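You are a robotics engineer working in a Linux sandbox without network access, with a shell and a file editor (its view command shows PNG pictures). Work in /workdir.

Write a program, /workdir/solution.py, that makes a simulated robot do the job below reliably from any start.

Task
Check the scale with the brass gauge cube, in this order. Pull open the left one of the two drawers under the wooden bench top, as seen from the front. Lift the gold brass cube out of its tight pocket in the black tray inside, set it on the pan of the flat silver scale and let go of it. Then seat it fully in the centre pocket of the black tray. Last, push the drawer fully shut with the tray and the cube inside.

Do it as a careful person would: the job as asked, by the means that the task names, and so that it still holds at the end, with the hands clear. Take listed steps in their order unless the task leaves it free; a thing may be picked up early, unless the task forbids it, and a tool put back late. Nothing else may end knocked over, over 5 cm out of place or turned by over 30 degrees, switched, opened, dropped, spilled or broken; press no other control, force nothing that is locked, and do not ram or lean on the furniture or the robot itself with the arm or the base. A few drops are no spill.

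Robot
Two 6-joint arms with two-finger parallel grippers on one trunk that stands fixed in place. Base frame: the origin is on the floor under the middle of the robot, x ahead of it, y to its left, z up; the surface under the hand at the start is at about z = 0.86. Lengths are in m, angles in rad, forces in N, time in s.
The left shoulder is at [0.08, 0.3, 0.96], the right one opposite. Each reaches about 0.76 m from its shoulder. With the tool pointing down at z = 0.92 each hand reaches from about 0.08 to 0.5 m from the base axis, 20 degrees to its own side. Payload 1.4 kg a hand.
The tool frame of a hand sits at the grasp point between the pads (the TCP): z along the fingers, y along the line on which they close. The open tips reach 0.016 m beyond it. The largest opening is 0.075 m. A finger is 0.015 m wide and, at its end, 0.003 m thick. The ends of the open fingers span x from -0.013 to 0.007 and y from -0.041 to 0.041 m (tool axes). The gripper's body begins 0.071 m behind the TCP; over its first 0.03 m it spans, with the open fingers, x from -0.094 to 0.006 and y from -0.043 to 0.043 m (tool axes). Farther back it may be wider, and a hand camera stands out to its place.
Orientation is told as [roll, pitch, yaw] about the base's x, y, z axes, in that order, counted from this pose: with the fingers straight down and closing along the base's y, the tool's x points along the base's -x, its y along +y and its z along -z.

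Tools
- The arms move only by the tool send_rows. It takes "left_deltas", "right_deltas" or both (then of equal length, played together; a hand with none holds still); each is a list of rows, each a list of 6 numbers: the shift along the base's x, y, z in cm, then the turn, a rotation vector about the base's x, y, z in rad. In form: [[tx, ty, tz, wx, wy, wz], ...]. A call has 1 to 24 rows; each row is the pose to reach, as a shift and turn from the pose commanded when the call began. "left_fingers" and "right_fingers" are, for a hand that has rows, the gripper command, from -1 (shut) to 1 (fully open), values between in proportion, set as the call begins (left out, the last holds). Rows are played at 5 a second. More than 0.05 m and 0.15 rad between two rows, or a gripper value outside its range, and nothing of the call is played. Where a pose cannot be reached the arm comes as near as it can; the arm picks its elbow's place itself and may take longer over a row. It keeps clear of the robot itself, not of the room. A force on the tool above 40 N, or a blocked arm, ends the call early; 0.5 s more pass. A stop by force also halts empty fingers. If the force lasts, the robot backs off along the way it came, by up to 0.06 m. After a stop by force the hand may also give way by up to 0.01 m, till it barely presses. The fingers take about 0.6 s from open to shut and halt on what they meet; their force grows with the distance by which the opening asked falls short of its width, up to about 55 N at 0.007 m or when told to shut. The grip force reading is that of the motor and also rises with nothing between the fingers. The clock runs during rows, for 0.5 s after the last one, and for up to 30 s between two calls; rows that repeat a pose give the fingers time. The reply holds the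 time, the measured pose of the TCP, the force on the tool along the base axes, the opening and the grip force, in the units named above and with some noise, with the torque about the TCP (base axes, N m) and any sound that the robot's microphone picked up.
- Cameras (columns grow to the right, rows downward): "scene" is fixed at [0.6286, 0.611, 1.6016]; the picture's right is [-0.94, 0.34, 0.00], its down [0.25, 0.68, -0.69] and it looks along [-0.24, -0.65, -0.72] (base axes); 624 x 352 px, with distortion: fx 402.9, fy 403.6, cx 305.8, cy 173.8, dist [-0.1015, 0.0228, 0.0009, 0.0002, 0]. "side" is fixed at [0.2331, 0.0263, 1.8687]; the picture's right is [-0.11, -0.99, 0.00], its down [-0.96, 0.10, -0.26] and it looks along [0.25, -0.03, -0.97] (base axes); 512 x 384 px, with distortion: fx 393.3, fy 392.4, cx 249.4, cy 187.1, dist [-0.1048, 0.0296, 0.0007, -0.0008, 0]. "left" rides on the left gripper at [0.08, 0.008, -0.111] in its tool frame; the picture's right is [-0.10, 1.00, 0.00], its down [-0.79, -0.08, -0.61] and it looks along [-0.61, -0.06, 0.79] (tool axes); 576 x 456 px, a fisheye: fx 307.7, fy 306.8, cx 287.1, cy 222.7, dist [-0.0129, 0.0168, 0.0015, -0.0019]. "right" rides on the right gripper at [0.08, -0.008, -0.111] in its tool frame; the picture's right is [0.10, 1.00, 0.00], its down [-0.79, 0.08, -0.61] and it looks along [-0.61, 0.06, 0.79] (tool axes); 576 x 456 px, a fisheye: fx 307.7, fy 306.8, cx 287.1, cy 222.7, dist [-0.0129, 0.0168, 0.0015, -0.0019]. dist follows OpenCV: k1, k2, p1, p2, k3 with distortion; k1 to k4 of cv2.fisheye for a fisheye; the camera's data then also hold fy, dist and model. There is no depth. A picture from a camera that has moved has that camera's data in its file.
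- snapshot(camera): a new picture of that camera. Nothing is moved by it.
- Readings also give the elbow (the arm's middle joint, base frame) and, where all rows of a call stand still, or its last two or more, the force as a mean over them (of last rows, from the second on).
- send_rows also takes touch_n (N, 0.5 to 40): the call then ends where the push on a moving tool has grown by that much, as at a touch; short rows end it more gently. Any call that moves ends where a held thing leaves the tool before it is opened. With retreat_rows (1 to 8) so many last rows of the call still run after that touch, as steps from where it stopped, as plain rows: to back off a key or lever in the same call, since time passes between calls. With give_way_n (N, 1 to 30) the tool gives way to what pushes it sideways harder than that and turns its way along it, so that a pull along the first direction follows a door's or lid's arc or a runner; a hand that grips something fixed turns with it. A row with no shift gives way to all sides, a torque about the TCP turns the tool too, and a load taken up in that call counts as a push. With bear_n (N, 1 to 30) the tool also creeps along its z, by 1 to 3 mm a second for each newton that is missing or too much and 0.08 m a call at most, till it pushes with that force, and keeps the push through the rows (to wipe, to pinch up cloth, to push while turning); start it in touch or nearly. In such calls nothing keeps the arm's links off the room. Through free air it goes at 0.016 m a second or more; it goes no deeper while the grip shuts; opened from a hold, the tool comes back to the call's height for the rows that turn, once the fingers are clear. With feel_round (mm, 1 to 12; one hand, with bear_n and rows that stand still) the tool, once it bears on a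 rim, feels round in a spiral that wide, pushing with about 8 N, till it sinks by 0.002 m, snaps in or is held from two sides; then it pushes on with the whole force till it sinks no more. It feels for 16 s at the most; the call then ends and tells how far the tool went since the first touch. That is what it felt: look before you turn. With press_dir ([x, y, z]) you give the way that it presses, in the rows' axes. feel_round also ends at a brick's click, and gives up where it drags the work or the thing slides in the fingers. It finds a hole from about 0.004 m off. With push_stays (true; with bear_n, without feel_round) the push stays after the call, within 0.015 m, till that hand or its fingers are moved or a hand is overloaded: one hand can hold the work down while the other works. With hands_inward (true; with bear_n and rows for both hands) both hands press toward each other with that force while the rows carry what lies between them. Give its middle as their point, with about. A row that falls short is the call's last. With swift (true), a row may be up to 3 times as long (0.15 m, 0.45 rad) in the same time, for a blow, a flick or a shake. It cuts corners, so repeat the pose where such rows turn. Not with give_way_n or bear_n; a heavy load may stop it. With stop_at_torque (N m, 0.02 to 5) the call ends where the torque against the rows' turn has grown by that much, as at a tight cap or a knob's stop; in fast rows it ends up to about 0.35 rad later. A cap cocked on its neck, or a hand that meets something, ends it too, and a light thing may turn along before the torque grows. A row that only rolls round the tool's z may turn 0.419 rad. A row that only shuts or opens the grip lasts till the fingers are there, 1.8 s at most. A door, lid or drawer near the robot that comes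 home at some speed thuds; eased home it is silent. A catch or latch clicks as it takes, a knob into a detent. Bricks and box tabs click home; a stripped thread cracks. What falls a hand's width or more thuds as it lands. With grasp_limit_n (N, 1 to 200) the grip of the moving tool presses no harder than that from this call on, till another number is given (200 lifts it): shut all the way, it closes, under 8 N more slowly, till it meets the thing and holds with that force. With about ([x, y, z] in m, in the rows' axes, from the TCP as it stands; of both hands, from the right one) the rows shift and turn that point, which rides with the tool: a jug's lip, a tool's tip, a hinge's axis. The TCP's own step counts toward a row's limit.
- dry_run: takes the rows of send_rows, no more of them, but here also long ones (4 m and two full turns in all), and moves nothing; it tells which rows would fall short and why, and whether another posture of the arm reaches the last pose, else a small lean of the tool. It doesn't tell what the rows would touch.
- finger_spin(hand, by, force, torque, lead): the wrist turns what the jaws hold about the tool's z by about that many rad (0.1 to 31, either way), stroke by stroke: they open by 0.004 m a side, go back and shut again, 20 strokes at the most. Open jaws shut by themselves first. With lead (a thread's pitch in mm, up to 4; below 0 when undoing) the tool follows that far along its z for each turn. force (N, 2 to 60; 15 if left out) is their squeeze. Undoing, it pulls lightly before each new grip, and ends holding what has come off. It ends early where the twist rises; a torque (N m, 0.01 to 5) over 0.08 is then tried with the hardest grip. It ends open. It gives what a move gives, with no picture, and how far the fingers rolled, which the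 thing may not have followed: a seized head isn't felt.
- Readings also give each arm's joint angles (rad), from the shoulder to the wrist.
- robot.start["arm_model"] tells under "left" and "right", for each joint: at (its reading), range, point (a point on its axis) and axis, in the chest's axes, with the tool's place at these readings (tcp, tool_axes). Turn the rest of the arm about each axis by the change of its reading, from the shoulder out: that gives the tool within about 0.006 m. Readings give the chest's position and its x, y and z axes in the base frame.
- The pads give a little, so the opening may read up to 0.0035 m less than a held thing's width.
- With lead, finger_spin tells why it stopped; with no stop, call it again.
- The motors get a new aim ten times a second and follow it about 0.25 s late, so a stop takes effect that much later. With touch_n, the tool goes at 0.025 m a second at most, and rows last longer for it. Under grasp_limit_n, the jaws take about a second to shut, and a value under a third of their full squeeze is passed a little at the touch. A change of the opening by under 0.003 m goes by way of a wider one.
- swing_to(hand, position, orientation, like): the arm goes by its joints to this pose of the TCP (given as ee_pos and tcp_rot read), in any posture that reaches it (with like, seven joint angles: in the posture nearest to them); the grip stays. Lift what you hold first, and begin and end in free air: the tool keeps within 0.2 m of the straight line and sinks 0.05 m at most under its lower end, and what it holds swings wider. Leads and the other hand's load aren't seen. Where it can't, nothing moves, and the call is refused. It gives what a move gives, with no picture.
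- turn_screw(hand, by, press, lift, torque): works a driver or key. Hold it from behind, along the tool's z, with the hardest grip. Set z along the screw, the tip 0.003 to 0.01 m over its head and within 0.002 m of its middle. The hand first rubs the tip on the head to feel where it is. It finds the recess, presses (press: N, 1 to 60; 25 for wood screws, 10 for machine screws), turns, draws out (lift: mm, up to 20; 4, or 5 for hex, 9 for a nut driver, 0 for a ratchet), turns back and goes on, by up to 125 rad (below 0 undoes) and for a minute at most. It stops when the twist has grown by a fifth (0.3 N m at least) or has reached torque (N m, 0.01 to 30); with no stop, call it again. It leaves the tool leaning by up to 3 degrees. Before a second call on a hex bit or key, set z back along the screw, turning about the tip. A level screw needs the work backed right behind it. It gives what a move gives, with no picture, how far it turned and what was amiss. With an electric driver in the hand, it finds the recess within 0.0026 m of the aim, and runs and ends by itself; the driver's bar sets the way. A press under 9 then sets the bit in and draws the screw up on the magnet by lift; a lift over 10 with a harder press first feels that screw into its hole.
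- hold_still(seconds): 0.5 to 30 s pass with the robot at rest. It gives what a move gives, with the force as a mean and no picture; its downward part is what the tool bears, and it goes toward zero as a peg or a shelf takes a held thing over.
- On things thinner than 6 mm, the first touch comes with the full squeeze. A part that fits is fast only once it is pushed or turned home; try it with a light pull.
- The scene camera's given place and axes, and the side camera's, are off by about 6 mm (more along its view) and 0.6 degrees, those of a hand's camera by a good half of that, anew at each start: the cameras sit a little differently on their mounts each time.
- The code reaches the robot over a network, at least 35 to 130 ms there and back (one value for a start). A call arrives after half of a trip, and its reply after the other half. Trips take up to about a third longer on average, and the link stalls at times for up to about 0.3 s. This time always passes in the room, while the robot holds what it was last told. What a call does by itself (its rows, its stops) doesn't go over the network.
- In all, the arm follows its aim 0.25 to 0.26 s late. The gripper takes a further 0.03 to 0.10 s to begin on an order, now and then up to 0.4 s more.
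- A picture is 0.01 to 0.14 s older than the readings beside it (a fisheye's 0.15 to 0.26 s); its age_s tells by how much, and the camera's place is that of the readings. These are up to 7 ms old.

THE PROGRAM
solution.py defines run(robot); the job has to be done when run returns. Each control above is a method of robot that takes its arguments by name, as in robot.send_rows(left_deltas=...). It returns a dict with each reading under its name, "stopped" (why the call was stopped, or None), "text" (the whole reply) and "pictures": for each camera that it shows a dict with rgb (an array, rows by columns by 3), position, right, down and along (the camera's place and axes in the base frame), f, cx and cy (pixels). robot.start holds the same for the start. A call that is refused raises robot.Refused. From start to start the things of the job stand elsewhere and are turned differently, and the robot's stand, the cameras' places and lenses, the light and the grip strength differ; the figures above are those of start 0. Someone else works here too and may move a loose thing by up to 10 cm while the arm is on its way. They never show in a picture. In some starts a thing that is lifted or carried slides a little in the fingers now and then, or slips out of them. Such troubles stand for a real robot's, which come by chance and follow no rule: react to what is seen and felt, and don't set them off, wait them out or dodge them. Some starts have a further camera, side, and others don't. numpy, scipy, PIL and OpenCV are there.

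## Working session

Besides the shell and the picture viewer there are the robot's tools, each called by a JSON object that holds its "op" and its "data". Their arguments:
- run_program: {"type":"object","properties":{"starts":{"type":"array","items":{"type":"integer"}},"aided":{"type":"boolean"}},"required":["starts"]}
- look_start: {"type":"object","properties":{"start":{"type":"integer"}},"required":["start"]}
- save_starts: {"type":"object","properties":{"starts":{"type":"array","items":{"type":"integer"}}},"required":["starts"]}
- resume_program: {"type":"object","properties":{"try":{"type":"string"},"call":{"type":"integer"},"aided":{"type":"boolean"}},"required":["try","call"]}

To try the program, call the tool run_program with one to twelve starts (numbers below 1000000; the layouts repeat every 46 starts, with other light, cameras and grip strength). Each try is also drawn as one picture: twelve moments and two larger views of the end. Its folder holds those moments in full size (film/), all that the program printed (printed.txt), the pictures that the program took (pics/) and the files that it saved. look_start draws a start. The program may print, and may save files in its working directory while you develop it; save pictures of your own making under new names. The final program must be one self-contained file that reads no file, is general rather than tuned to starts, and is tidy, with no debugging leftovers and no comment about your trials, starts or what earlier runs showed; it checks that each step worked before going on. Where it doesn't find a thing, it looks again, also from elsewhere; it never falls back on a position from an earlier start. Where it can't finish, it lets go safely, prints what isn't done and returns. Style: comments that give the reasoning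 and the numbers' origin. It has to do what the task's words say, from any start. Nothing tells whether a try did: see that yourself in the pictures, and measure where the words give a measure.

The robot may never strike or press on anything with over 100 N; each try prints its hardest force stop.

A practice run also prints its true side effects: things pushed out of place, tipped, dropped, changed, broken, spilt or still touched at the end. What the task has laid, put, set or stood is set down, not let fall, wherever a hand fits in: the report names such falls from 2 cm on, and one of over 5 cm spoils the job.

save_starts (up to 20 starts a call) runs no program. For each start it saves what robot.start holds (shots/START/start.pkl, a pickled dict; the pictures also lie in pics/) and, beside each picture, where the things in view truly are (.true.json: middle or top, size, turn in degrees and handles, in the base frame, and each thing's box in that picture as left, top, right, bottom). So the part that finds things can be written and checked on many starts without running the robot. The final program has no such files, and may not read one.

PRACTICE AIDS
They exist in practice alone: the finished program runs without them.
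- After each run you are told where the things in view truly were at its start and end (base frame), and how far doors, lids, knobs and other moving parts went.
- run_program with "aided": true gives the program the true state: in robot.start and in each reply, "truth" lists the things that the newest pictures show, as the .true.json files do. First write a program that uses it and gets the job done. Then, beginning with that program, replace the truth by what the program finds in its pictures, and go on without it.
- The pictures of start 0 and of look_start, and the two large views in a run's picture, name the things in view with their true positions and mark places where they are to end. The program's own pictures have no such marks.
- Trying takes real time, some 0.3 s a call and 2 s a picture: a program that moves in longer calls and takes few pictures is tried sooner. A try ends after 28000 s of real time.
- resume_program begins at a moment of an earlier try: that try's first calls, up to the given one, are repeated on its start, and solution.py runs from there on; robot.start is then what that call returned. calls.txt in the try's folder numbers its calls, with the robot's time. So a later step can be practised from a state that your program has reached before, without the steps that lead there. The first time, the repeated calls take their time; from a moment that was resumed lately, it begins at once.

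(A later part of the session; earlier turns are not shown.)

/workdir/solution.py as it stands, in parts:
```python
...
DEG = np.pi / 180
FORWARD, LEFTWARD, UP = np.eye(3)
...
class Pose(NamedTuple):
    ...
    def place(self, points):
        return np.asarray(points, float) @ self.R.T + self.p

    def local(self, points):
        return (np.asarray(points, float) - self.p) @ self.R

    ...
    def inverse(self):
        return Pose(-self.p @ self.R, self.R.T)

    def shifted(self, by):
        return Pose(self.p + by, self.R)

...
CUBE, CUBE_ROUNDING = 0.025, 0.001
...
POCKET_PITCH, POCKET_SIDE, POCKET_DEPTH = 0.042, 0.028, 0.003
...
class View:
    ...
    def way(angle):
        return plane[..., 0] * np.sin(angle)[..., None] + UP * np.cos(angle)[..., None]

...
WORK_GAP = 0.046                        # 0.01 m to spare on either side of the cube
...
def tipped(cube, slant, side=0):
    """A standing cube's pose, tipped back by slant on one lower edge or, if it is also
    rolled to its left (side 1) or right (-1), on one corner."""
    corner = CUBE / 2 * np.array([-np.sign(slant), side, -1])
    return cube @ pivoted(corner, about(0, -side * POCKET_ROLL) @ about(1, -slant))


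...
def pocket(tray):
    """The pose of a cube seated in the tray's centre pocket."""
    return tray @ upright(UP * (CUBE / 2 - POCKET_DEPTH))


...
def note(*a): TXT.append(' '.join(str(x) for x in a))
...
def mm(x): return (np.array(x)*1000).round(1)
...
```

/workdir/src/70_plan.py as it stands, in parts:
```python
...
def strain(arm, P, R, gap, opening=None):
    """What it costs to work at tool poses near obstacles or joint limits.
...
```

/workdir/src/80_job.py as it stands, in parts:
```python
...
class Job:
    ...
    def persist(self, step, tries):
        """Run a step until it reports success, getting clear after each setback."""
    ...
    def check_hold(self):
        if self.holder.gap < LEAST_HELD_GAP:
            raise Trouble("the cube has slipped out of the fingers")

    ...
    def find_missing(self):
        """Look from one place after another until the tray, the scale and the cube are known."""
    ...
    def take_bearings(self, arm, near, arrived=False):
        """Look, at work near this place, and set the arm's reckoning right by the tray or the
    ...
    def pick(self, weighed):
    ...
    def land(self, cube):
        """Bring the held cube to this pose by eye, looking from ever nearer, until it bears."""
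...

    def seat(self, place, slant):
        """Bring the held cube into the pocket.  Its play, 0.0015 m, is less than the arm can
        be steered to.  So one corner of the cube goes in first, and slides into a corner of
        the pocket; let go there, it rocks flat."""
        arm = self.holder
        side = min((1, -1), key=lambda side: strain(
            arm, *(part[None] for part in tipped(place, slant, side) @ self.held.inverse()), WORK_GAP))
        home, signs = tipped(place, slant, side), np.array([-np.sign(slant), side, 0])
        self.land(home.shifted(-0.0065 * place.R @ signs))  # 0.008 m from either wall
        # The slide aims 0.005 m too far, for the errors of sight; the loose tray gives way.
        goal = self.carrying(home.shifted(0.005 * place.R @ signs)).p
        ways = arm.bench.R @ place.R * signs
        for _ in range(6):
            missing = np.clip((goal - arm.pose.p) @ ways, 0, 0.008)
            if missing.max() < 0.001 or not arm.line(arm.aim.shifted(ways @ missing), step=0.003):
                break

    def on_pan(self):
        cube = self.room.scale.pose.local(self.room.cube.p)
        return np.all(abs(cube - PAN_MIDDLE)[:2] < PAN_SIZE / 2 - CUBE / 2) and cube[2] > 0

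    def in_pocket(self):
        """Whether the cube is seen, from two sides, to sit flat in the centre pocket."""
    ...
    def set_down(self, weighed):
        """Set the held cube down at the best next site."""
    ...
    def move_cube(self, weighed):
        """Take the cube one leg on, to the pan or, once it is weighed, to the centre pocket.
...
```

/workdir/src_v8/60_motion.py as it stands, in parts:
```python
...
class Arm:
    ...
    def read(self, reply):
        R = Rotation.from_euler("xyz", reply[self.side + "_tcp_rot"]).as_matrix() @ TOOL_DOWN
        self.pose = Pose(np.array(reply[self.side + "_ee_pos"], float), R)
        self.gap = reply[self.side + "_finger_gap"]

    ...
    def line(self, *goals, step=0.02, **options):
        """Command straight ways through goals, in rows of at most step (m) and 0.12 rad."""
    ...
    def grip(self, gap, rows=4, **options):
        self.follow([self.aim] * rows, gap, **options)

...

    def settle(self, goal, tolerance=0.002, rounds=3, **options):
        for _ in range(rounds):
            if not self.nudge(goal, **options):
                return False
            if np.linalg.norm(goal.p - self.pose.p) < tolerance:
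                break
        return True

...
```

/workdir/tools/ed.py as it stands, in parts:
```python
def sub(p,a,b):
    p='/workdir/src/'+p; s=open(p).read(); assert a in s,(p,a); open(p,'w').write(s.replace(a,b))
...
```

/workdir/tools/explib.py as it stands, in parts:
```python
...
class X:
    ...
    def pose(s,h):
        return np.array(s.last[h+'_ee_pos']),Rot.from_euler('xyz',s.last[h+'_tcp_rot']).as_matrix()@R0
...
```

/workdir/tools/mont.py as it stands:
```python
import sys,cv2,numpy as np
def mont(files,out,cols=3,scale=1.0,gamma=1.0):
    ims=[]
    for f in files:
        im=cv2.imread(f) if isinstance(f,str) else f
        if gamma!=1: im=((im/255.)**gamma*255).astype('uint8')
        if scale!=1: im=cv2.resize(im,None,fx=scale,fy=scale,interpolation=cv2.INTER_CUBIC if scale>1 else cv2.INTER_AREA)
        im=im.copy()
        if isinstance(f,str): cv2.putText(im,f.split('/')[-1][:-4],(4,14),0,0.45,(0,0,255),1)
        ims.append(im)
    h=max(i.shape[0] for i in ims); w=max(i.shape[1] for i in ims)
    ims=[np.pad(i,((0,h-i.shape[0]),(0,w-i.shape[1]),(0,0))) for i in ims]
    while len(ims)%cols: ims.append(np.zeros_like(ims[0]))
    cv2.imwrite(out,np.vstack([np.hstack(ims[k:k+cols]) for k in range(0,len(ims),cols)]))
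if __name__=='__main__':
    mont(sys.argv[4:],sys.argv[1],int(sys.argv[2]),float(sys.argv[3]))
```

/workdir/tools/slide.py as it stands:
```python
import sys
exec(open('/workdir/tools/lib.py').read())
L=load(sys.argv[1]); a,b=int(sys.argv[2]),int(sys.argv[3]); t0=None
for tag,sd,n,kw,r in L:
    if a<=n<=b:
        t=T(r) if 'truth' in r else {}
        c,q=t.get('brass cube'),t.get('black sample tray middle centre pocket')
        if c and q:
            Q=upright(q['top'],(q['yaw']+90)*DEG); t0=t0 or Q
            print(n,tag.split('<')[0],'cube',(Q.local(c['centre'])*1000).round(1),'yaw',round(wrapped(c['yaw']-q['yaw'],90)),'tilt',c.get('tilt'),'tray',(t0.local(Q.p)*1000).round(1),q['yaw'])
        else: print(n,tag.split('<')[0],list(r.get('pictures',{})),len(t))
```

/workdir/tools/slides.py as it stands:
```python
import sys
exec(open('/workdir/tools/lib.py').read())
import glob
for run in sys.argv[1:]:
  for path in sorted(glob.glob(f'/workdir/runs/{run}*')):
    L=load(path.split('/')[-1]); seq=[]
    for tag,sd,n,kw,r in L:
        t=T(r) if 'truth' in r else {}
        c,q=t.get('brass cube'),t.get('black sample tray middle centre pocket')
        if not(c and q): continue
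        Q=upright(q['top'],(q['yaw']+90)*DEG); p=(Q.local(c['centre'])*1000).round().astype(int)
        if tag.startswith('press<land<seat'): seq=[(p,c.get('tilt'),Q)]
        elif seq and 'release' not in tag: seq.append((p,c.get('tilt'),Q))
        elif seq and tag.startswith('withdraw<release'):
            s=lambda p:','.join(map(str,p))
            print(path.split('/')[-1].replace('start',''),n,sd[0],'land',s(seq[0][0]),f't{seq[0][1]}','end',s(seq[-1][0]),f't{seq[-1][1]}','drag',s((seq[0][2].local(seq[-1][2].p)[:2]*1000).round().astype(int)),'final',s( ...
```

```bash
cd /workdir && python3 tools/slides.py 038 039; cat tools/lib.py; cat tools/devlog.py
```

```text
038_13 178 r land 2,-2,18 t24 end -2,6,19 t27 drag -5,7 final -1,0,12 OK 5
038_17 195 r land -2,-1,18 t23 end 5,5,19 t26 drag 3,3 final 1,1,12 OK 3
038_22 172 l land 5,-4,18 t21 end -4,6,19 t27 drag -2,3 final -1,2,12 OK 5
038_26 144 r land 7,-3,18 t20 end -2,5,18 t24 drag 0,0 final 2,0,12 OK 6
038_30 181 l land 4,3,18 t22 end -4,-6,19 t27 drag -4,-3 final -1,-1,12 OK 5
038_31 167 r land 6,-5,18 t72 end -2,6,19 t70 drag 0,0 final -2,1,12 OK 5
038_32 133 r land 5,2,18 t110 end 4,5,19 t109 drag -4,4 final -1,1,12 OK 4
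038_33 148 r land 6,-3,18 t20 end 0,6,18 t23 drag -1,0 final -1,1,12 OK 6
039_34 150 r land 2,-2,18 t108 end -4,6,19 t110 drag -3,2 final 1,0,12 OK 6
039_35 152 l land 9,1,16 t166 end -1,3,17 t163 drag -6,8 final -1,0,12 OK 5
039_36 122 r land 8,1,18 t23 end 4,6,19 t26 drag -4,5 final -1,1,12 OK 6
039_37 186 r land 7,-1,18 t23 end 5,5,19 t25 drag -11,12 final 0,-1,14 BAD 6
039_37 229 r land 8,-4,18 t24 end 1,6,19 t27 drag -4,5 final 3,1,14 BAD 4
039_37 273 r land 6,0,18 t24 end 0,7,19 t27 drag -3,4 final 2,0,14 BAD 6
039_37 317 r land 6,-4,18 t25 end 2,7,19 t28 drag -4,5 final 3,-1,14 BAD 6
039_37 403 l land -2,-9,18 t19 end 5,-1,18 t23 drag 1,1 final -1,-4,14 BAD 6
039_37 446 l land -3,-4,17 t17 end 4,-1,18 t21 drag 3,2 final 2,-1,14 BAD 6
039_37 486 l land -1,-4,17 t18 end 5,0,18 t21 drag 3,2 final 2,-1,14 BAD 5
039_37 529 l land -2,-5,17 t17 end 4,-1,18 t20 drag 4,1 final 1,-2,14 BAD 6
039_37 569 l land -6,-4,18 t20 end 3,2,18 t23 drag 1,0 final 0,-2,12 OK 3
039_38 133 r land 7,0,18 t24 end 3,6,19 t27 drag -7,7 final 4,0,14 BAD 5
039_38 177 r land 4,-2,17 t20 end -1,5,18 t23 drag -3,4 final 2,1,12 OK 5
039_39 239 r land 0,-5,18 t101 end 6,1,18 t102 drag 6,5 final 1,-1,14 BAD 3
039_39 284 r land 6,0,18 t109 end 0,5,19 t111 drag -7,7 final 0,1,14 BAD 5
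039_39 330 r land 2,-2,18 t111 end -2,5,19 t112 drag -5,6 final 2,1,12 OK 6
039_40 150 r land 6,-1,18 t100 end -1,5,18 t105 drag -2,2 final -1,1,12 OK 6
039_41 175 r land -5,6,18 t21 end -20,-1,23 t29 drag 0,0 final -22,0,15 BAD 6
039_41 215 r land 1,3,17 t19 end -5,-4,19 t25 drag -2,-1 final -1,-2,12 OK 5
039_42 110 r land 4,-1,18 t23 end -2,5,18 t23 drag -6,7 final 1,-1,12 OK 4
039_43 138 r land 1,-5,18 t24 end -3,6,19 t26 drag 0,0 final 0,0,12 OK 3
039_44 102 r land 3,-1,18 t24 end 2,6,19 t26 drag -8,6 final 1,0,14 BAD 5
039_44 216 r land 3,6,18 t21 end -4,-7,19 t27 drag -1,-3 final -1,-1,12 OK 6
039_45 163 r land 2,-2,17 t19 end -2,5,18 t22 drag -1,1 final -1,1,12 OK 6
import sys,glob,pickle; sys.path.insert(0,'/workdir/tools')
exec(''.join(open(f).read() for f in sorted(glob.glob('/workdir/src/[0-9][0-9]_*.py'))))
from mont import mont
np.set_printoptions(precision=4,suppress=True,linewidth=200)
def load(run): return pickle.load(open(f'/workdir/runs/{run}/log.pkl','rb'))
def pics(run): return [(t,s,p,R,list(r['pictures'].values())[0],r) for t,s,p,R,r in load(run) if r.get('pictures')]
def big(v,k=2,gamma=0.6,mask=True):
    im=cv2.resize(v.rgb[...,::-1],None,fx=k,fy=k,interpolation=cv2.INTER_CUBIC); im=(np.clip(im/255.,0,1)**gamma*255).astype('uint8').copy()
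    if mask:
        m=cv2.resize(v.free,None,fx=k,fy=k,interpolation=cv2.INTER_NEAREST).astype('uint8'); cv2.drawContours(im,cv2.findContours(m,cv2.RETR_LIST,cv2.CHAIN_APPROX_NONE)[0],-1,(255,0,255),1)
    return im
def dots(im,v,P,col=(0,255,0),k=2,r=1):
    for p in v.project(P).reshape(-1,2):
        if p[0]>-900: cv2.circle(im,tuple(((p*k+(k-1)/2)*16).astype(int)),int(r*16),col,-1,cv2.LINE_AA,4)
def wire(im,v,pose,lo,hi,col=(0,255,0),k=2):
    C=corners(lo,hi)
    for i in range(8):
        for j in range(i):
            if bin(i^j).count('1')==1:
                uv=v.project(pose.place(np.linspace(C[i],C[j],40)))
                for p,q in zip(uv,uv[1:]):
                    if p[0]>-900 and q[0]>-900: cv2.line(im,tuple(((p*k+(k-1)/2)*16).astype(int)),tuple(((q*k+(k-1)/2)*16).astype(int)),col,1,cv2.LINE_AA,4)
def T(r): return {x['name']:x for x in r['truth']}
def unplain(x):
    if isinstance(x,(tuple,list)):
        if len(x)==3 and isinstance(x[0],str) and x[0]=='Pose': return Pose(x[1],x[2])
        return [unplain(y) for y in x]
    return x
def fits(run): return unplain(pickle.load(open(f'/workdir/runs/{run}/fits.pkl','rb')))
def snaps(run):
    out={}; L=load(run); s0=L[0][4]
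    if 'left' not in s0.get('pictures',{}): s0=dict(L[1][4]); s0['pictures']={**L[2][4]['pictures'],**L[3][4]['pictures']}
    mount={sd:Arm.camera_pose(s0['pictures'][sd]).inverse()@Pose(np.array(s0[sd+'_ee_pos']),Rotation.from_euler('xyz',s0[sd+'_tcp_rot']).as_matrix()@TOOL_DOWN) for sd in SIGN}
    for t,sd,n,last,r in L:
        if t!='start' and r.get('pictures'):
            if sd in SIGN:
                tool=Arm.camera_pose(r['pictures'][sd])@mount[sd]
                out[n]=(t,lambda r=r,sd=sd,tool=tool,last=last: View(r['pictures'][sd],tool,last[sd+'_finger_gap']),r)
            else: out[n]=(t,lambda r=r,sd=sd: View(r['pictures'][sd]),r)
    return out
def refer(v,tool): v.refer_to(v.tool@tool.inverse())
def overlay(run,n,k=2,crop=None,gamma=.7,S=None):
    S=S or snaps(run); v=S[n][1](); im=big(v,k,gamma); c=None
    for m,name,a,r,t0,t1 in fits(run):
        if m!=n or r is None: continue
        refer(v,t1)
        if name=='find_tray':
            wire(im,v,r,(-.068,-.068,-.011),(.068,.068,0),(0,255,0),k); wire(im,v,r,(-.014,-.014,0),(.014,.014,0),(0,255,255),k)
        if name=='find_scale': wire(im,v,r,(-.11,-.085,0),(.11,.085,0),(0,255,0),k)
        if name=='find_cube': wire(im,v,r,[-CUBE/2]*3,[CUBE/2]*3,(255,0,0),k); c=v.project(r.p)
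        if name=='register_front': dots(im,v,front_edges(v.eye)[:,:3],(0,255,0),k)
        if name=='register_handle': wire(im,v,ORIGIN,(0,-.064,.752),(.037,.064,.764),(0,0,255),k)
        if name=='register_drawer_':
            for lo,hi in DRAWER: wire(im,v,upright(-r*FORWARD),lo,hi,(0,160,255),k)
        if name in('register_top','register_left_end'): wire(im,v,ORIGIN,*BENCH[0],(0,0,255),k)
    if crop:
        c=np.clip(c if c is not None else (288,200),crop,(576-crop,456-crop)).astype(int)*k; im=im[c[1]-crop*k:c[1]+crop*k,c[0]-crop*k:c[0]+crop*k].copy()
    cv2.putText(im,f'{run[4:]} #{n}',(4,20),0,.7,(0,255,255),2)
    return im

# ---- development only ----
import pickle, inspect, traceback
LOG=[]; TXT=[]; FITS=[]; LAST={}; START_T={}
def note(*a): TXT.append(' '.join(str(x) for x in a))
np.set_printoptions(precision=4,suppress=True,linewidth=250)
def things(r): return {x['name']:x for x in r.get('truth',[])}
def mm(x): return (np.array(x)*1000).round(1)
def true_rel(r):
    T=things(r); LAST.update(T); out=''
    if 'brass cube' in T:
        c=T['brass cube']; t=LAST.get('black sample tray middle centre pocket'); p=LAST.get('parts scale pan')
        ref=t if c['centre'][2]<0.83 else p
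        if ref: out+=f" TRUE cube rel {mm(upright(ref.get('top',ref.get('centre')),(ref['yaw']+90)*DEG).local(c['centre']))} yaw {wrapped(c['yaw']-ref['yaw'],90):.1f} "+f"tilt {c.get('tilt')}"
    return out
class Spy:
    def __init__(s,robot): s.r=robot; s.start=robot.start; s.Refused=robot.Refused; s.n=0; s.last=robot.start; LAST.update(things(robot.start)); START_T.update(things(robot.start)); LOG.append(('start','',0,None,robot.start))
    def __getattr__(s,name):
        f=getattr(s.r,name)
        def g(**kw):
            r=f(**kw); s.n+=1; st=[]; fr=inspect.currentframe().f_back
            while fr and fr.f_code.co_name!='persist': st.append(fr.f_code.co_name); fr=fr.f_back
            tag='<'.join([x for x in st if x not in('g','run','<module>','<lambda>','follow','line','swing','look','w','move_cube','nudge')][:3])
            if name=='snapshot':
                LOG.append((tag,kw['camera'],s.n,s.last,r)); note(f'#{s.n} snap {kw["camera"]} {tag}'+true_rel(r))
            elif name!='dry_run':
                s.last=r; sd='left' if 'left_deltas' in kw or kw.get('hand')=='left' else 'right'; LAST.update(things(r))
                extra=[l for l in r['text'].split('\n') if not l.startswith(('left_','right_','chest','time_s','truth')) and 'joints allow' not in l and 'stops so far' not in l]
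                rows=kw.get(sd+'_deltas',[[0]*6]); LOG.append((tag,sd,s.n,kw,r))
                note(f'#{s.n} t={r["time_s"]} {sd[0]} {tag} n={len(rows)} d={np.round(np.array(rows[-1][:3])*10,1)} p={r[sd+"_ee_pos"]} F={r[sd+"_ft_force"]} gap={r[sd+"_finger_gap"]}/{r[sd+"_grip_force"]}',r['stopped'] or '',extra or '')
            return r
        return g
def _wrap_fit(name):
    f=globals()[name]
    def w(view,*a):
        t0=view.tool; r=f(view,*a); FITS.append((LOG[-1][2],name,a,r,t0,view.tool)); return r
    globals()[name]=w
for _n in ('find_tray','find_scale','find_cube','register_walls','register_top','register_front','register_handle','register_left_end','register_roughly'): _wrap_fit(_n)
def true_bench():
    d=START_T.get('left inspection bench drawer')
    if d is None: return None
    h=np.array(d['handles'][0] if not isinstance(d['handles'][0],dict) else d['handles'][0]['centre'],float); a=np.array(d['axis'],float)
    return upright([h[0],h[1],0],np.arctan2(-a[1],-a[0]))
def _wrap_job():
    tb,sc,lk,sh,sv,bg,sb=Job.take_bearings,Job.spot_cube,Job.look,Job.sight_handle,Job.survey,Job.best_grip,Job.survey_bench
    def rel(job,cube):
        ref=job.room.tray.pose if cube.p[2]<0.83 else job.room.scale.pose and job.room.scale.pose@upright(PAN_MIDDLE)
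        if ref is None: return str(mm(cube.p))
        q=ref.inverse()@cube
        return f'{mm(q.p+(UP*POCKET_DEPTH if cube.p[2]<0.83 else 0))} yaw {wrapped(q.yaw,np.pi/2)/DEG:.1f} lean {(q.R[:2,2]/DEG).round(1)}'
    def err(arm):
        B=true_bench()
        return '' if B is None else f'err {mm(arm.tool.p-B.local(arm.pose.p)).round()} yaw {(arm.bench.yaw-B.yaw)/DEG:.1f} lean {(turn_vector(arm.lean)/DEG).round(1)}'
    def w(job,arm,near,arrived=False):
        b=arm.bench; v,d=tb(job,arm,near,arrived)
        note('   bearings drift',mm(arm.bench.p-b.p),'lean',(turn_vector(arm.lean)/DEG).round(1),{.005:'LOW',.01:'UNSEEN'}.get(d,''),('held '+rel(job,v.tool@job.held)) if job.holder else ''); return v,d
    Job.take_bearings=w
    def w(job,*a):
        c=sc(job,*a); note('   spot',c and rel(job,c)); return c
    Job.spot_cube=w
    def w(job,arm):
        h=job.held; v=lk(job,arm)
        if arm is job.holder and h is not job.held and (np.linalg.norm(h.p-job.held.p)>0.002 or abs(grip_tilt(h)-grip_tilt(job.held))>4*DEG):
            note('   in hand',mm(job.held.p),'tilt',round(np.arctan2(-job.held.R[0,2],-job.held.R[2,2])/DEG,1),'change',mm(job.held.p-h.p),(turn_vector(h.R.T@job.held.R)/DEG).round(1),'')
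        return v
    Job.look=w
    def w(job,arm,span):
        r=sh(job,arm,span); note('   handle',err(arm)); return r
    Job.sight_handle=w
    def w(job):
        sb(job); note('   bench',err(job.arms[0]))
    Job.survey_bench=w
    def w(job,*a):
        v=sv(job,*a); R=job.room; note('   survey opening',round(R.opening,3),'true',LAST.get('left inspection bench drawer',{}).get('now'),'tray',R.tray.pose and (mm(R.tray.pose.p[:2]),round(R.tray.pose.yaw/DEG)),'scale',R.scale.pose and mm(R.scale.pose.p[:2]),[err(x) for x in job.arms if not x.parked]); return v
    Job.survey=w
    def w(job,weighed):
        r=bg(job,weighed); note(f'   grip cost {r[0]:.1f} {r[1].side} heading {wrapped(r[2])/DEG:.0f} tilt {r[3]/DEG:.0f} opening {job.room.opening:.3f}'); return r
    Job.best_grip=w
_wrap_job()
def _plain(x):
    if isinstance(x,Pose): return ('Pose',x.p,x.R)
    if isinstance(x,(tuple,list)): return [_plain(y) for y in x]
    return x
def save():
    pickle.dump(LOG,open('log.pkl','wb')); pickle.dump(_plain(FITS),open('fits.pkl','wb')); open('log.txt','w').write('\n'.join(TXT)+'\n')
_print=print
def print(*a):
    note('PRINT',*a)
    if not str(a[0]).startswith('Done') or 'shut' in a[0]: _print(f'#{LOG[-1][2]}',*a)
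_run=run
def run(robot):
    try: _run(Spy(robot))
    except Exception: note(traceback.format_exc()); raise
    finally: save()
_is_seated=is_seated
def is_seated(views,place):
    out=[]
    for view in views:
        c=find_cube(view,place,0.025,6*DEG)
        if c is None: out.append('none'); continue
        s=unit(c.p-view.eye); h=unit(s*[1,1,0])
        out.append(f'az{np.arctan2(h[1],h[0])/DEG:.0f} el{np.arcsin(-s[2])/DEG:.0f} r{np.linalg.norm(c.p-view.eye):.2f} along {c.R[:,2]@h/DEG:.1f} across {c.R[:,2]@np.cross(UP,h)/DEG:.1f} off {1000*np.linalg.norm(np.cross(c.p-place.p,s)):.1f}')
    r=_is_seated(views,place); note('   inspect',r,' | '.join(out),true_rel(LOG[-1][4])); return r
```

```bash
cd /workdir && grep -n -A28 '^#158 ' runs/039_start41/log.txt | cut -c1-210; cat tools/exp.sh build.sh
```

```text
235:#158 t=255.6 r press<land<seat n=6 d=[0. 0. 0.] p=[0.5268, -0.0622, 0.7577] F=[-4.9, -0.5, 2.1] gap=0.0242/32.7  
236-#159 t=257.4 r press<land<seat n=6 d=[0. 0. 0.] p=[0.5267, -0.0618, 0.7538] F=[-4.8, -1.2, 4.6] gap=0.0242/32.5  
237-#160 t=259.3 r press<land<seat n=6 d=[0. 0. 0.] p=[0.5268, -0.0617, 0.7536] F=[-1.2, 1.1, 5.7] gap=0.0242/33.0  
238-#161 t=260.8 r seat<set_down n=4 d=[ 8. -8.  0.] p=[0.5255, -0.0633, 0.7535] F=[-13.7, -2.1, 5.8] gap=0.0242/32.5  
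239-#162 t=262.2 r seat<set_down n=4 d=[ 8. -8.  0.] p=[0.5233, -0.0657, 0.7528] F=[-18.7, -1.8, 6.2] gap=0.0242/32.6  
240-#163 t=263.7 r seat<set_down n=4 d=[ 8. -8.  0.] p=[0.5216, -0.0688, 0.753] F=[-10.1, 3.3, 5.2] gap=0.0242/32.8  
241-#164 t=265.2 r seat<set_down n=4 d=[ 8.  -7.1  0. ] p=[0.5197, -0.0712, 0.7546] F=[-17.9, 1.1, 7.0] gap=0.0242/33.0  
242-#165 t=266.4 r seat<set_down n=3 d=[ 5.6 -5.5  0.2] p=[0.5181, -0.0725, 0.7552] F=[-19.0, 2.8, 7.7] gap=0.0242/33.0  
243-#166 t=267.5 r seat<set_down n=2 d=[ 1.5 -5.4  1.4] p=[0.518, -0.0734, 0.7562] F=[-7.6, 8.4, 7.1] gap=0.0242/32.7  
244-#167 t=269.6 r grip<release<set_down n=6 d=[0. 0. 0.] p=[0.5179, -0.0748, 0.7528] F=[-3.9, 8.6, 7.1] gap=0.0464/0.0  
245-#168 t=270.9 r lift<release<set_down n=3 d=[ 3.7  1.2 10.3] p=[0.5179, -0.0748, 0.7535] F=[2.6, 11.1, 4.1] gap=0.0464/0.0  
246-#169 t=272.1 r lift<release<set_down n=3 d=[3.3 1.  9.6] p=[0.5181, -0.0747, 0.7531] F=[-9.9, 6.2, 3.3] gap=0.0464/0.1  
247-#170 t=273.5 r lift<release<set_down n=3 d=[ 3.3  1.  10.1] p=[0.518, -0.0747, 0.7552] F=[6.6, 11.6, -0.4] gap=0.0464/0.1  
248-#171 t=274.6 r lift<release<set_down n=2 d=[2.4 0.8 7.9] p=[0.5173, -0.0749, 0.7553] F=[-13.9, 4.9, -1.9] gap=0.0464/0.1  
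249-#172 t=275.8 r lift<release<set_down n=2 d=[2.3 0.7 7.9] p=[0.518, -0.0749, 0.7565] F=[5.8, 11.8, -4.6] gap=0.0464/0.2  
250-#173 t=276.9 r lift<release<set_down n=2 d=[1.8 0.6 6.6] p=[0.5179, -0.0751, 0.7568] F=[-4.0, 7.1, -5.1] gap=0.0464/0.1  
251-#174 t=277.9 r lift<release<set_down n=2 d=[1.7 0.5 6.3] p=[0.5186, -0.0768, 0.7604] F=[8.9, 11.4, -6.0] gap=0.0464/0.0  
252-#175 t=280.2 r withdraw<release<set_down n=8 d=[-53.5   2.7  56.9] p=[0.5383, -0.0959, 0.8525] F=[14.0, 6.0, 0.3] gap=0.0464/0.1  
253-#176 snap right take_bearings<release<set_down TRUE cube rel [-22.   0.  15.] yaw 8.0 tilt 0
254-   bearings drift [ 4.9 -1.7  0.8] lean [ 0.1 -0.7  2.9]  
255-   spot [-22.6   1.1  12.3] yaw 6.0 lean [-0.4  0.6]
256-   grip cost 3.5 right heading -84 tilt 0 opening 0.352
257-#177 t=285.9 r travel<pick n=14 d=[-29.2  33.9   7.3] p=[0.5114, -0.065, 0.8605] F=[1.7, 1.0, -0.7] gap=0.0464/0.3  
258-#178 snap right take_bearings<pick TRUE cube rel [-22.   0.  15.] yaw 8.0 tilt 0
259-   bearings drift [-10.2   0.8  -0.3] lean [ 1.7 -1.4  3.4]  
260-   spot [-21.9  -0.2  12.7] yaw 8.2 lean [-0.4  0.9]
261-#179 t=290.0 r settle<pick n=6 d=[-10.    2.3 -52.1] p=[0.5002, -0.062, 0.8062] F=[9.5, 4.5, -1.2] gap=0.0464/0.1  
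262-#180 snap right take_bearings<pick TRUE cube rel [-22.   0.  15.] yaw 8.0 tilt 0
263-   bearings drift [1.3 1.6 0.5] lean [ 1.4 -1.3  3.2]  
# usage: exp.sh file "SIDE='right';..."
cd /workdir; sh build.sh; cat tools/resume.py >> solution.py; echo "$2" >> solution.py; cat $1 >> solution.py
cd /workdir; cat src/[0-9][0-9]_*.py > final.py; if [ "$1" = final ]; then cp final.py solution.py; else cat final.py tools/devlog.py > solution.py; fi; python3 -c "import solution"; python3 -m pyflakes final.py 2>/dev/null
```

```bash
cd /workdir && sed -n 215,234p runs/039_start41/log.txt | cut -c1-210; python3 tools/slide.py 039_start41 145 176
```

```text
#142 t=233.1 r lift<pick n=2 d=[1.7 1.4 6.6] p=[0.4862, 0.0685, 0.7462] F=[-1.2, -0.1, -2.8] gap=0.0243/32.9  
#143 t=234.2 r lift<pick n=2 d=[1.5 1.2 5.9] p=[0.4881, 0.071, 0.7531] F=[-1.4, -1.1, -2.5] gap=0.0243/32.9  
#144 t=235.3 r pick n=2 d=[-1.7 -1.5 16.5] p=[0.4895, 0.0719, 0.7727] F=[4.9, 3.9, -3.5] gap=0.0243/33.2  
#145 t=236.9 r withdraw<pick n=5 d=[ -7.  -10.5  43.2] p=[0.4822, 0.0623, 0.8186] F=[7.3, 4.9, -2.9] gap=0.0243/33.3  
#146 snap right pick TRUE cube rel [-44. 126.  78.] yaw -31.0 tilt 1
   in hand [ 5.  -0.  14.7] tilt 26.7 change [ 1.1 -0.5 -0.9] [ 0.  -5.5  0. ] 
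#147 t=241.3 r travel<land<seat n=9 d=[  28.5 -140.6   46.1] p=[0.5112, -0.0732, 0.873] F=[5.0, 3.1, -0.7] gap=0.0243/34.0  
#148 snap right take_bearings<land<seat TRUE cube rel [-259.   26.  -27.] yaw 0.0 tilt 20
   bearings drift [ 4.9  5.6 -1. ] lean [-1.  -1.4  2.5]  held [-267.2   21.5  -28.5] yaw 2.0 lean [12.7 -8.7]
#149 t=245.6 r settle<land<seat n=7 d=[ 10.4   7.4 -67.7] p=[0.5216, -0.0677, 0.8115] F=[-5.4, -2.3, -0.6] gap=0.0242/32.8  
#150 t=246.6 r settle<land<seat n=1 d=[ 0.2  2.1 -4.3] p=[0.5232, -0.0655, 0.8066] F=[4.1, 2.5, -1.1] gap=0.0242/32.9  
#151 snap right take_bearings<land<seat TRUE cube rel [-6.  2. 69.] yaw -1.0 tilt 18
   bearings drift [-0.7 -2.6 -1.9] lean [-0.  -1.9  2.7]  held [-5.9  1.9 68.2] yaw 0.6 lean [ 11.6 -10.1]
#152 t=248.9 r settle<land<seat n=3 d=[  3.9   1.4 -24.7] p=[0.5254, -0.064, 0.7834] F=[-10.2, -3.6, 0.7] gap=0.0242/32.6  
#153 t=249.8 r settle<land<seat n=1 d=[ 1.8  0.3 -0.1] p=[0.5246, -0.0644, 0.7833] F=[-10.4, -3.5, 0.3] gap=0.0242/33.1  
#154 t=250.7 r settle<land<seat n=1 d=[2.2 0.6 0.1] p=[0.5244, -0.064, 0.783] F=[-11.8, -4.5, 0.7] gap=0.0242/32.9  
#155 snap right take_bearings<land<seat TRUE cube rel [-7.  3. 47.] yaw 0.0 tilt 21
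   bearings drift [-0.3 -0.5 -0.2] lean [ 0.5 -2.5  2.8]  held [-6.4  3.8 46.5] yaw 1.2 lean [15.9 -9.9]
#156 t=252.8 r settle<land<seat n=2 d=[  2.4  -0.5 -15.8] p=[0.5262, -0.0618, 0.7626] F=[7.7, 4.3, -2.5] gap=0.0242/33.0  
#157 t=253.7 r settle<land<seat n=1 d=[ 1.5 -2.6  1.2] p=[0.5261, -0.0627, 0.7623] F=[2.4, 1.4, -1.8] gap=0.0242/32.4  
145 withdraw cube [-44. 126.  78.] yaw -31 tilt 1 tray [0. 0. 0.] -90.0
146 pick cube [-44. 126.  78.] yaw -31 tilt 1 tray [0. 0. 0.] -90.0
147 travel cube [-18.  -8. 136.] yaw 0 tilt 20 tray [0. 0. 0.] -90.0
148 take_bearings cube [-18.  -8. 136.] yaw 0 tilt 20 tray [0. 0. 0.] -90.0
149 settle cube [-8. -1. 74.] yaw -1 tilt 17 tray [0. 0. 0.] -90.0
150 settle cube [-7.  2. 69.] yaw -1 tilt 18 tray [0. 0. 0.] -90.0
151 take_bearings cube [-6.  2. 69.] yaw -1 tilt 18 tray [0. 0. 0.] -90.0
152 settle cube [-5.  3. 47.] yaw 0 tilt 21 tray [0. 0. 0.] -90.0
153 settle cube [-6.  3. 47.] yaw 0 tilt 21 tray [0. 0. 0.] -90.0
154 settle cube [-7.  3. 47.] yaw 0 tilt 21 tray [0. 0. 0.] -90.0
155 take_bearings cube [-7.  3. 47.] yaw 0 tilt 21 tray [0. 0. 0.] -90.0
156 settle cube [-5.  6. 25.] yaw 0 tilt 21 tray [0. 0. 0.] -90.0
157 settle cube [-5.  6. 25.] yaw 0 tilt 21 tray [0. 0. 0.] -90.0
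158 press cube [-5.  6. 21.] yaw 0 tilt 21 tray [0. 0. 0.] -90.0
159 press cube [-5.  6. 18.] yaw 0 tilt 21 tray [0. 0. 0.] -90.0
160 press cube [-5.  6. 18.] yaw 0 tilt 21 tray [0. 0. 0.] -90.0
161 seat cube [-6.  6. 18.] yaw 1 tilt 22 tray [0. 0. 0.] -90.0
162 seat cube [-10.   5.  18.] yaw 1 tilt 24 tray [0. 0. 0.] -90.0
163 seat cube [-14.   2.  19.] yaw 2 tilt 26 tray [0. 0. 0.] -90.0
164 seat cube [-16.   0.  21.] yaw 2 tilt 27 tray [0. 0. 0.] -90.0
165 seat cube [-19.   0.  22.] yaw 2 tilt 29 tray [0. 0. 0.] -90.0
166 seat cube [-20.  -1.  23.] yaw 2 tilt 29 tray [0. 0. 0.] -90.0
167 grip cube [-22.   0.  15.] yaw 8 tilt 0 tray [0. 0. 0.] -90.0
168 lift cube [-22.   0.  15.] yaw 8 tilt 0 tray [0. 0. 0.] -90.0
169 lift cube [-22.   0.  15.] yaw 8 tilt 0 tray [0. 0. 0.] -90.0
170 lift cube [-22.   0.  15.] yaw 8 tilt 0 tray [0. 0. 0.] -90.0
171 lift cube [-22.   0.  15.] yaw 8 tilt 0 tray [0. 0. 0.] -90.0
172 lift cube [-22.   0.  15.] yaw 8 tilt 0 tray [0. 0. 0.] -90.0
173 lift cube [-22.   0.  15.] yaw 8 tilt 0 tray [0. 0. 0.] -90.0
174 lift cube [-22.   0.  15.] yaw 8 tilt 0 tray [0. 0. 0.] -90.0
175 withdraw cube [-22.   0.  15.] yaw 8 tilt 0 tray [0. 0. 0.] -90.0
176 take_bearings cube [-22.   0.  15.] yaw 8 tilt 0 tray [0. 0. 0.] -90.0
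```

```bash
cd /workdir && cp -r src src_v9 && cat tools/ed.py && cat src/70_plan.py | sed -n 1,60p && cat > /tmp/e.py <<'EOF'
exec(open('/workdir/tools/ed.py').read())
s=open('/workdir/src/80_job.py').read()
a=s.index('    def seat(self, place, slant):'); b=s.index('    def on_pan(self):')
s=s[:a]+'''    def seat(self, place, slant):
        """Bring the held cube into the pocket.  Its play, 0.0015 m, is less than the arm can
        be steered to.  So one corner of the cube goes in first and slides to one wall; let
        loose there, a whole edge drops in, and a finger shoves that on to the next wall."""
        arm = self.holder
        side = min((1, -1), key=lambda side: strain(
            arm, *(part[None] for part in tipped(place, slant, side) @ self.held.inverse()), WORK_GAP))
        home, signs = tipped(place, slant, side), np.array([-np.sign(slant), side, 0])
        self.land(home.shifted(-0.0065 * place.R @ signs))  # 0.008 m from either wall
        self.take_bearings(arm, place.p)
        corner = place.local((arm.tool @ self.held).place(CUBE / 2 * (signs - UP)))
        gaps = POCKET_SIDE / 2 - corner * signs
        note('   gaps', mm(gaps[:2]), 'signs', signs[:2], 'yaw', round(place.yaw / DEG))
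        # The slides aim too far, for the errors of sight; the loose tray gives way.
        ways = (arm.bench.R @ place.R * signs).T
        goal = arm.pose.p + (gaps + [0.003, 0.005, 0]) @ ways
        arm.shove(ways[0], goal)
        self.check_hold()
        arm.grip(CUBE + 0.005, 6)
        arm.shove(ways[1], goal)

'''+s[b:]
open('/workdir/src/80_job.py','w').write(s)
sub('60_motion.py','''    def settle(self, goal''','''    def shove(self, way, goal):
        """Move along way until level with goal, in steps, since the joints stick and slip."""
        most = (goal - self.pose.p) @ way + 0.025  # friction takes up to this much of the command
        while most > 0:
            missing = min((goal - self.pose.p) @ way, 0.008)
            if missing < 0.001 or not self.line(self.aim.shifted(missing * way), step=0.003):
                break
            most -= max(missing, 0.003)

    def settle(self, goal''')
EOF
python3 /tmp/e.py; cat > /tmp/x3.py <<'EOF'
def _run(robot):
    job=Job(robot)
    job.persist(job.open_drawer,4); job.persist(lambda: job.move_cube(weighed=False),12)
    n=[0]; seat=job.seat
    def counted(*a): seat(*a); n[0]+=1
    job.seat=counted
    def once():
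        job.find_missing()
        if job.holder is None: job.pick(True)
        job.set_down(True)
        return n[0]>=4
    job.persist(once,14)
EOF
sh build.sh; cat /tmp/x3.py >> solution.py
```

```text
def sub(p,a,b):
    p='/workdir/src/'+p; s=open(p).read(); assert a in s,(p,a); open(p,'w').write(s.replace(a,b))
def cut(p,a,b,new):
    p='/workdir/src/'+p; s=open(p).read(); i=s.index(a); j=s.index(b,i) if b else len(s); open(p,'w').write(s[:i]+new+s[j:])

# ---------------------------------------------------------------------------
# Choosing tool poses, in the bench's frame
# ---------------------------------------------------------------------------

EYE = np.array([0.08, 0.0, -0.111])     # a hand's camera in its tool's frame
SIGHT = np.array([-0.31, 0.0, 0.951])   # the middle of its view that the gripper leaves free
TIP = np.array([0.0, 0.0, 0.016])       # the ends of the fingers
HANDLE_GAP = 0.05
OUT_OF_THE_QUESTION = 1000              # as a cost


def vantage(arm, target, range_, tilt, unlike):
    """The cost of a tool pose, and that pose, from which the arm's camera sees target from
    about range_ away with the fingers near this tilt.  Given a heading unlike, it looks
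    across that, and keeps more strictly to the tilt."""
    toward = np.arctan2(*(target - arm.bench.local(SHOULDER[arm.side]))[1::-1])
    headings, tilts, ranges = np.array(list(itertools.product(
        toward + np.arange(-90, 91, 15) * DEG, np.arange(-20, 61, 5) * DEG, (1, 1.15, 1.3, 1.5)))).T
    R = pointing(headings, tilts)
    P = target - (range_ * ranges)[:, None] * (R @ SIGHT) - R @ EYE
    joints, room = joints_for(arm.side, *arm.reading(Pose(P, R)))
    clear = arm.room.clearance(arm, joints, FULL_GAP)
    around = target + corners((-0.06, -0.06, 0), (0.06, 0.06, 0))
    hidden = (~arm.room.in_sight(P + R @ EYE, target)
              + np.mean(~arm.room.in_sight((P + R @ EYE)[:, None], around), 1) / 3)
    cost = (abs(tilts - tilt) + 0.3 * abs(wrapped(headings)) + ranges + 3 * hidden
            + 10 * np.maximum(0.25 - room, 0) + 100 * np.maximum(0.05 - clear, 0))
    if unlike is not None:
        cost += np.cos(headings - unlike) ** 2 + 2 * abs(tilts - tilt)
    best = np.argmin(cost)
    return cost[best], Pose(P[best], R[best])


def plan_pull(arm):
    """The arm's best way to draw the handle out: (merit, tool poses).
    The jaws close on the bar from above and below, nearly level to pass under the top,
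    and pivot down about it on the way so that the wrist stays off the trunk."""
    out = np.arange(0, widest_opening(arm.bench) + 0.005, 0.01)
    options = np.array(list(itertools.product(
        (-90, 90), range(-40, 41, 10), (70, 78, 86), (10, 20, 30, 45, 60), (-0.02, 0, 0.02))))
    roll, swivel, first, last = options.T[:4, :, None] * DEG
    aside = options[:, 4:]
    tilt = first + (last - first) * np.clip((out - 0.03) / 0.35, 0, 1)
    R = pointing(0, tilt) @ about(2, roll) @ about(1, swivel)
    P = np.stack(np.broadcast_arrays(0.003 - out, aside, HANDLE_HEIGHT), -1)
    joints, room = joints_for(arm.side, *arm.reading(Pose(P, R)))
    before = joints_for(arm.side, *arm.reading(Pose(P[:, 0] - 0.1 * R[:, 0, :, 2], R[:, 0])))[1]
    # The pads reach 0.016 m beyond the TCP, so a grip 0.007 m short still holds.  If even that
    # seems out of reach, the nearest will do for a closer look.
    least = min(-0.14, room[:, 0].max() - 0.2)
    usable = np.flatnonzero((room[:, 0] > least) & (before > 0.1))
    if not len(usable):
        return -np.inf, []
    joints, room = joints[usable], room[usable]
    free = arm.room.clearance(arm, joints, 0.012, True, out) > 0.008
    count = np.cumprod(free & ((room > 0.15) | (out < 0.03)), 1).sum(1)
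    under_top = arm.room.clearance(arm, joints[:, 0], HANDLE_GAP, True, 0.0)
    merit = (0.01 * count + 3 * np.minimum(under_top, 0.02)
             + 0.2 * np.minimum(room[:, 0], 0.3) + np.minimum(room[:, 0], 0)
```

{"op": "run_program", "data": {"starts": [37,38,39,44], "aided": true}}

```text
start 37: the program ran to its end; ended at 468 s after 323 calls; force stops 0; side effects: none; picture: runs/040_start37/film.png
truly, at the start (base frame, m): left inspection bench drawer middle [0.819, -0.016, 0.737], slid to 0.0 (shut 0.0, open 0.445); parts scale pan top [0.768, -0.2, 0.878], turned -90.0 degrees; parts scale tare button middle [0.664, -0.255, 0.879], slid to -0.0 (shut 0.0, open 0.002)
truly, at the end (base frame, m): left inspection bench drawer middle [0.434, -0.016, 0.737], slid to 0.3855 (shut 0.0, open 0.445); brass cube middle [0.381, -0.027, 0.729], turned 3.0 degrees; parts scale pan top [0.768, -0.2, 0.878], turned -90.0 degrees; black sample tray middle centre pocket top [0.374, -0.028, 0.715], turned -87.0 degrees; steel cube middle [0.328, 0.013, 0.727], turned -87.0 degrees; plastic cube middle [0.415, 0.017, 0.727], turned -87.0 degrees; black sample tray middle [0.374, -0.028, 0.712], turned -87.0 degrees; blue cube tray middle [0.74, 0.05, 0.865], turned -90.0 degrees; parts scale tare button middle [0.664, -0.255, 0.879], slid to -0.0 (shut 0.0, open 0.002)
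truly, parts that move: left inspection bench drawer slides from 0 (shut) to 445 (open) mm: 0 at the start, 0 to 385.5 on the way, 385.5 at the end; parts scale tare button slides from 0 (shut) to 2 (open) mm: -0 at the start, -0 to -0 on the way, -0 at the end; press ram slides from 0 (shut) to 38 (open) mm: -0 at the start, -0 to -0 on the way, -0 at the end; press lever turns from 0 (shut) to 90 (open) degrees: -0 at the start, -0 to -0 on the way, -0 at the end
#24 Setback: the tray has been moved.
#81 Setback: the scale has been moved.

start 38: the program ran to its end; ended at 401 s after 275 calls; force stops 0; side effects: none; picture: runs/040_start38/film.png
truly, at the start (base frame, m): left inspection bench drawer middle [0.819, 0.184, 0.737], slid to 0.0 (shut 0.0, open 0.445); parts scale pan top [0.768, 0.0, 0.878], turned -90.0 degrees; hand brush middle [0.68, -0.43, 0.899], turned -87.0 degrees; parts scale tare button middle [0.664, -0.055, 0.879], slid to -0.0 (shut 0.0, open 0.002)
truly, at the end (base frame, m): left inspection bench drawer middle [0.434, 0.184, 0.737], slid to 0.3858 (shut 0.0, open 0.445); brass cube middle [0.381, -0.064, 0.73], turned -89.0 degrees; parts scale pan top [0.768, 0.0, 0.878], turned -90.0 degrees; black sample tray middle centre pocket top [0.373, -0.065, 0.715], turned -88.0 degrees; steel cube middle [0.328, -0.024, 0.727], turned -88.0 degrees; plastic cube middle [0.43, -0.02, 0.73], turned -94.0 degrees; black sample tray middle [0.373, -0.065, 0.712], turned -88.0 degrees; parts scale tare button middle [0.664, -0.055, 0.879], slid to -0.0 (shut 0.0, open 0.002); parts scale middle [0.75, 0.0, 0.869], turned -90.0 degrees
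truly, parts that move: left inspection bench drawer slides from 0 (shut) to 445 (open) mm: 0 at the start, 0 to 385.8 on the way, 385.8 at the end; parts scale tare button slides from 0 (shut) to 2 (open) mm: -0 at the start, -0 to -0 on the way, -0 at the end; press ram slides from 0 (shut) to 38 (open) mm: -0 at the start, -0 to -0 on the way, -0 at the end; press lever turns from 0 (shut) to 90 (open) degrees: -0 at the start, -0 to -0 on the way, -0 at the end

start 39: the program ran to its end; ended at 694 s after 461 calls; force stops 0; side effects: sample tray was pushed out of place; picture: runs/040_start39/film.png
truly, at the start (base frame, m): left inspection bench drawer middle [0.869, 0.034, 0.737], slid to 0.0 (shut 0.0, open 0.445); parts scale pan top [0.818, -0.15, 0.878], turned -90.0 degrees; parts scale tare button middle [0.714, -0.205, 0.879], slid to -0.0 (shut 0.0, open 0.002)
truly, at the end (base frame, m): left inspection bench drawer middle [0.452, 0.034, 0.737], slid to 0.4173 (shut 0.0, open 0.445); brass cube middle [0.391, -0.116, 0.729], turned -178.0 degrees; parts scale pan top [0.818, -0.15, 0.878], turned -90.0 degrees; black sample tray middle centre pocket top [0.389, -0.116, 0.715], turned -90.0 degrees; steel cube middle [0.345, -0.073, 0.727], turned -90.0 degrees; plastic cube middle [0.432, -0.075, 0.727], turned -90.0 degrees; black sample tray middle [0.389, -0.116, 0.712], turned -90.0 degrees; parts scale tare button middle [0.714, -0.205, 0.879], slid to -0.0 (shut 0.0, open 0.002); parts scale middle [0.8, -0.15, 0.869], turned -90.0 degrees
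truly, parts that move: left inspection bench drawer slides from 0 (shut) to 445 (open) mm: 0 at the start, 0 to 417.3 on the way, 417.3 at the end; parts scale tare button slides from 0 (shut) to 2 (open) mm: -0 at the start, -0 to -0 on the way, -0 at the end; press ram slides from 0 (shut) to 38 (open) mm: -0 at the start, -0 to -0 on the way, -0 at the end
#39 Setback: the cube has slipped out of the fingers.
#93 Setback: the cube has slipped out of the fingers.
#236 Setback: the cube has slipped out of the fingers.
#416 Setback: the tray has been moved.

start 44: the program ran to its end; ended at 532 s after 341 calls; force stops 0; side effects: none; picture: runs/040_start44/film.png
truly, at the start (base frame, m): left inspection bench drawer middle [0.851, -0.167, 0.737], slid to 0.0 (shut 0.0, open 0.445); parts scale pan top [0.684, -0.26, 0.878], turned -135.0 degrees; parts scale tare button middle [0.572, -0.226, 0.879], slid to -0.0 (shut 0.0, open 0.002); hand brush middle [0.318, -0.502, 0.899], turned -132.0 degrees; parts scale middle [0.672, -0.247, 0.869], turned -135.0 degrees; inspection card middle [0.537, -0.636, 0.86], turned -131.0 degrees; right inspection bench drawer middle [0.35, -0.667, 0.737], slid to 0.0 (shut 0.0, open 0.445)
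truly, at the end (base frame, m): left inspection bench drawer middle [0.55, 0.135, 0.737], slid to 0.4257 (shut 0.0, open 0.445); brass cube middle [0.501, -0.013, 0.729], turned 50.0 degrees; parts scale pan top [0.684, -0.26, 0.878], turned -135.0 degrees; black sample tray middle centre pocket top [0.499, -0.011, 0.715], turned -136.0 degrees; steel cube middle [0.499, 0.049, 0.727], turned -138.0 degrees; black sample tray middle [0.499, -0.011, 0.712], turned -136.0 degrees; plastic cube middle [0.558, -0.014, 0.727], turned -136.0 degrees; parts scale tare button middle [0.572, -0.226, 0.879], slid to -0.0 (shut 0.0, open 0.002); parts scale middle [0.672, -0.247, 0.869], turned -135.0 degrees; blue cube tray middle [0.841, -0.064, 0.865], turned -135.0 degrees
truly, parts that move: left inspection bench drawer slides from 0 (shut) to 445 (open) mm: 0 at the start, 0 to 425.7 on the way, 425.7 at the end; parts scale tare button slides from 0 (shut) to 2 (open) mm: -0 at the start, -0 to -0 on the way, -0 at the end; right inspection bench drawer slides from 0 (shut) to 445 (open) mm: 0 at the start, 0 to 0 on the way, 0 at the end; press ram slides from 0 (shut) to 38 (open) mm: -0 at the start, -0 to -0 on the way, -0 at the end; press lever turns from 0 (shut) to 90 (open) degrees: -0 at the start, -0 to -0 on the way, -0 at the end
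#107 Setback: the tray has been moved.
#159 Setback: the cube has slipped out of the fingers.
#267 Setback: the cube has slipped out of the fingers.
#296 Setback: the cube has slipped out of the fingers.
```

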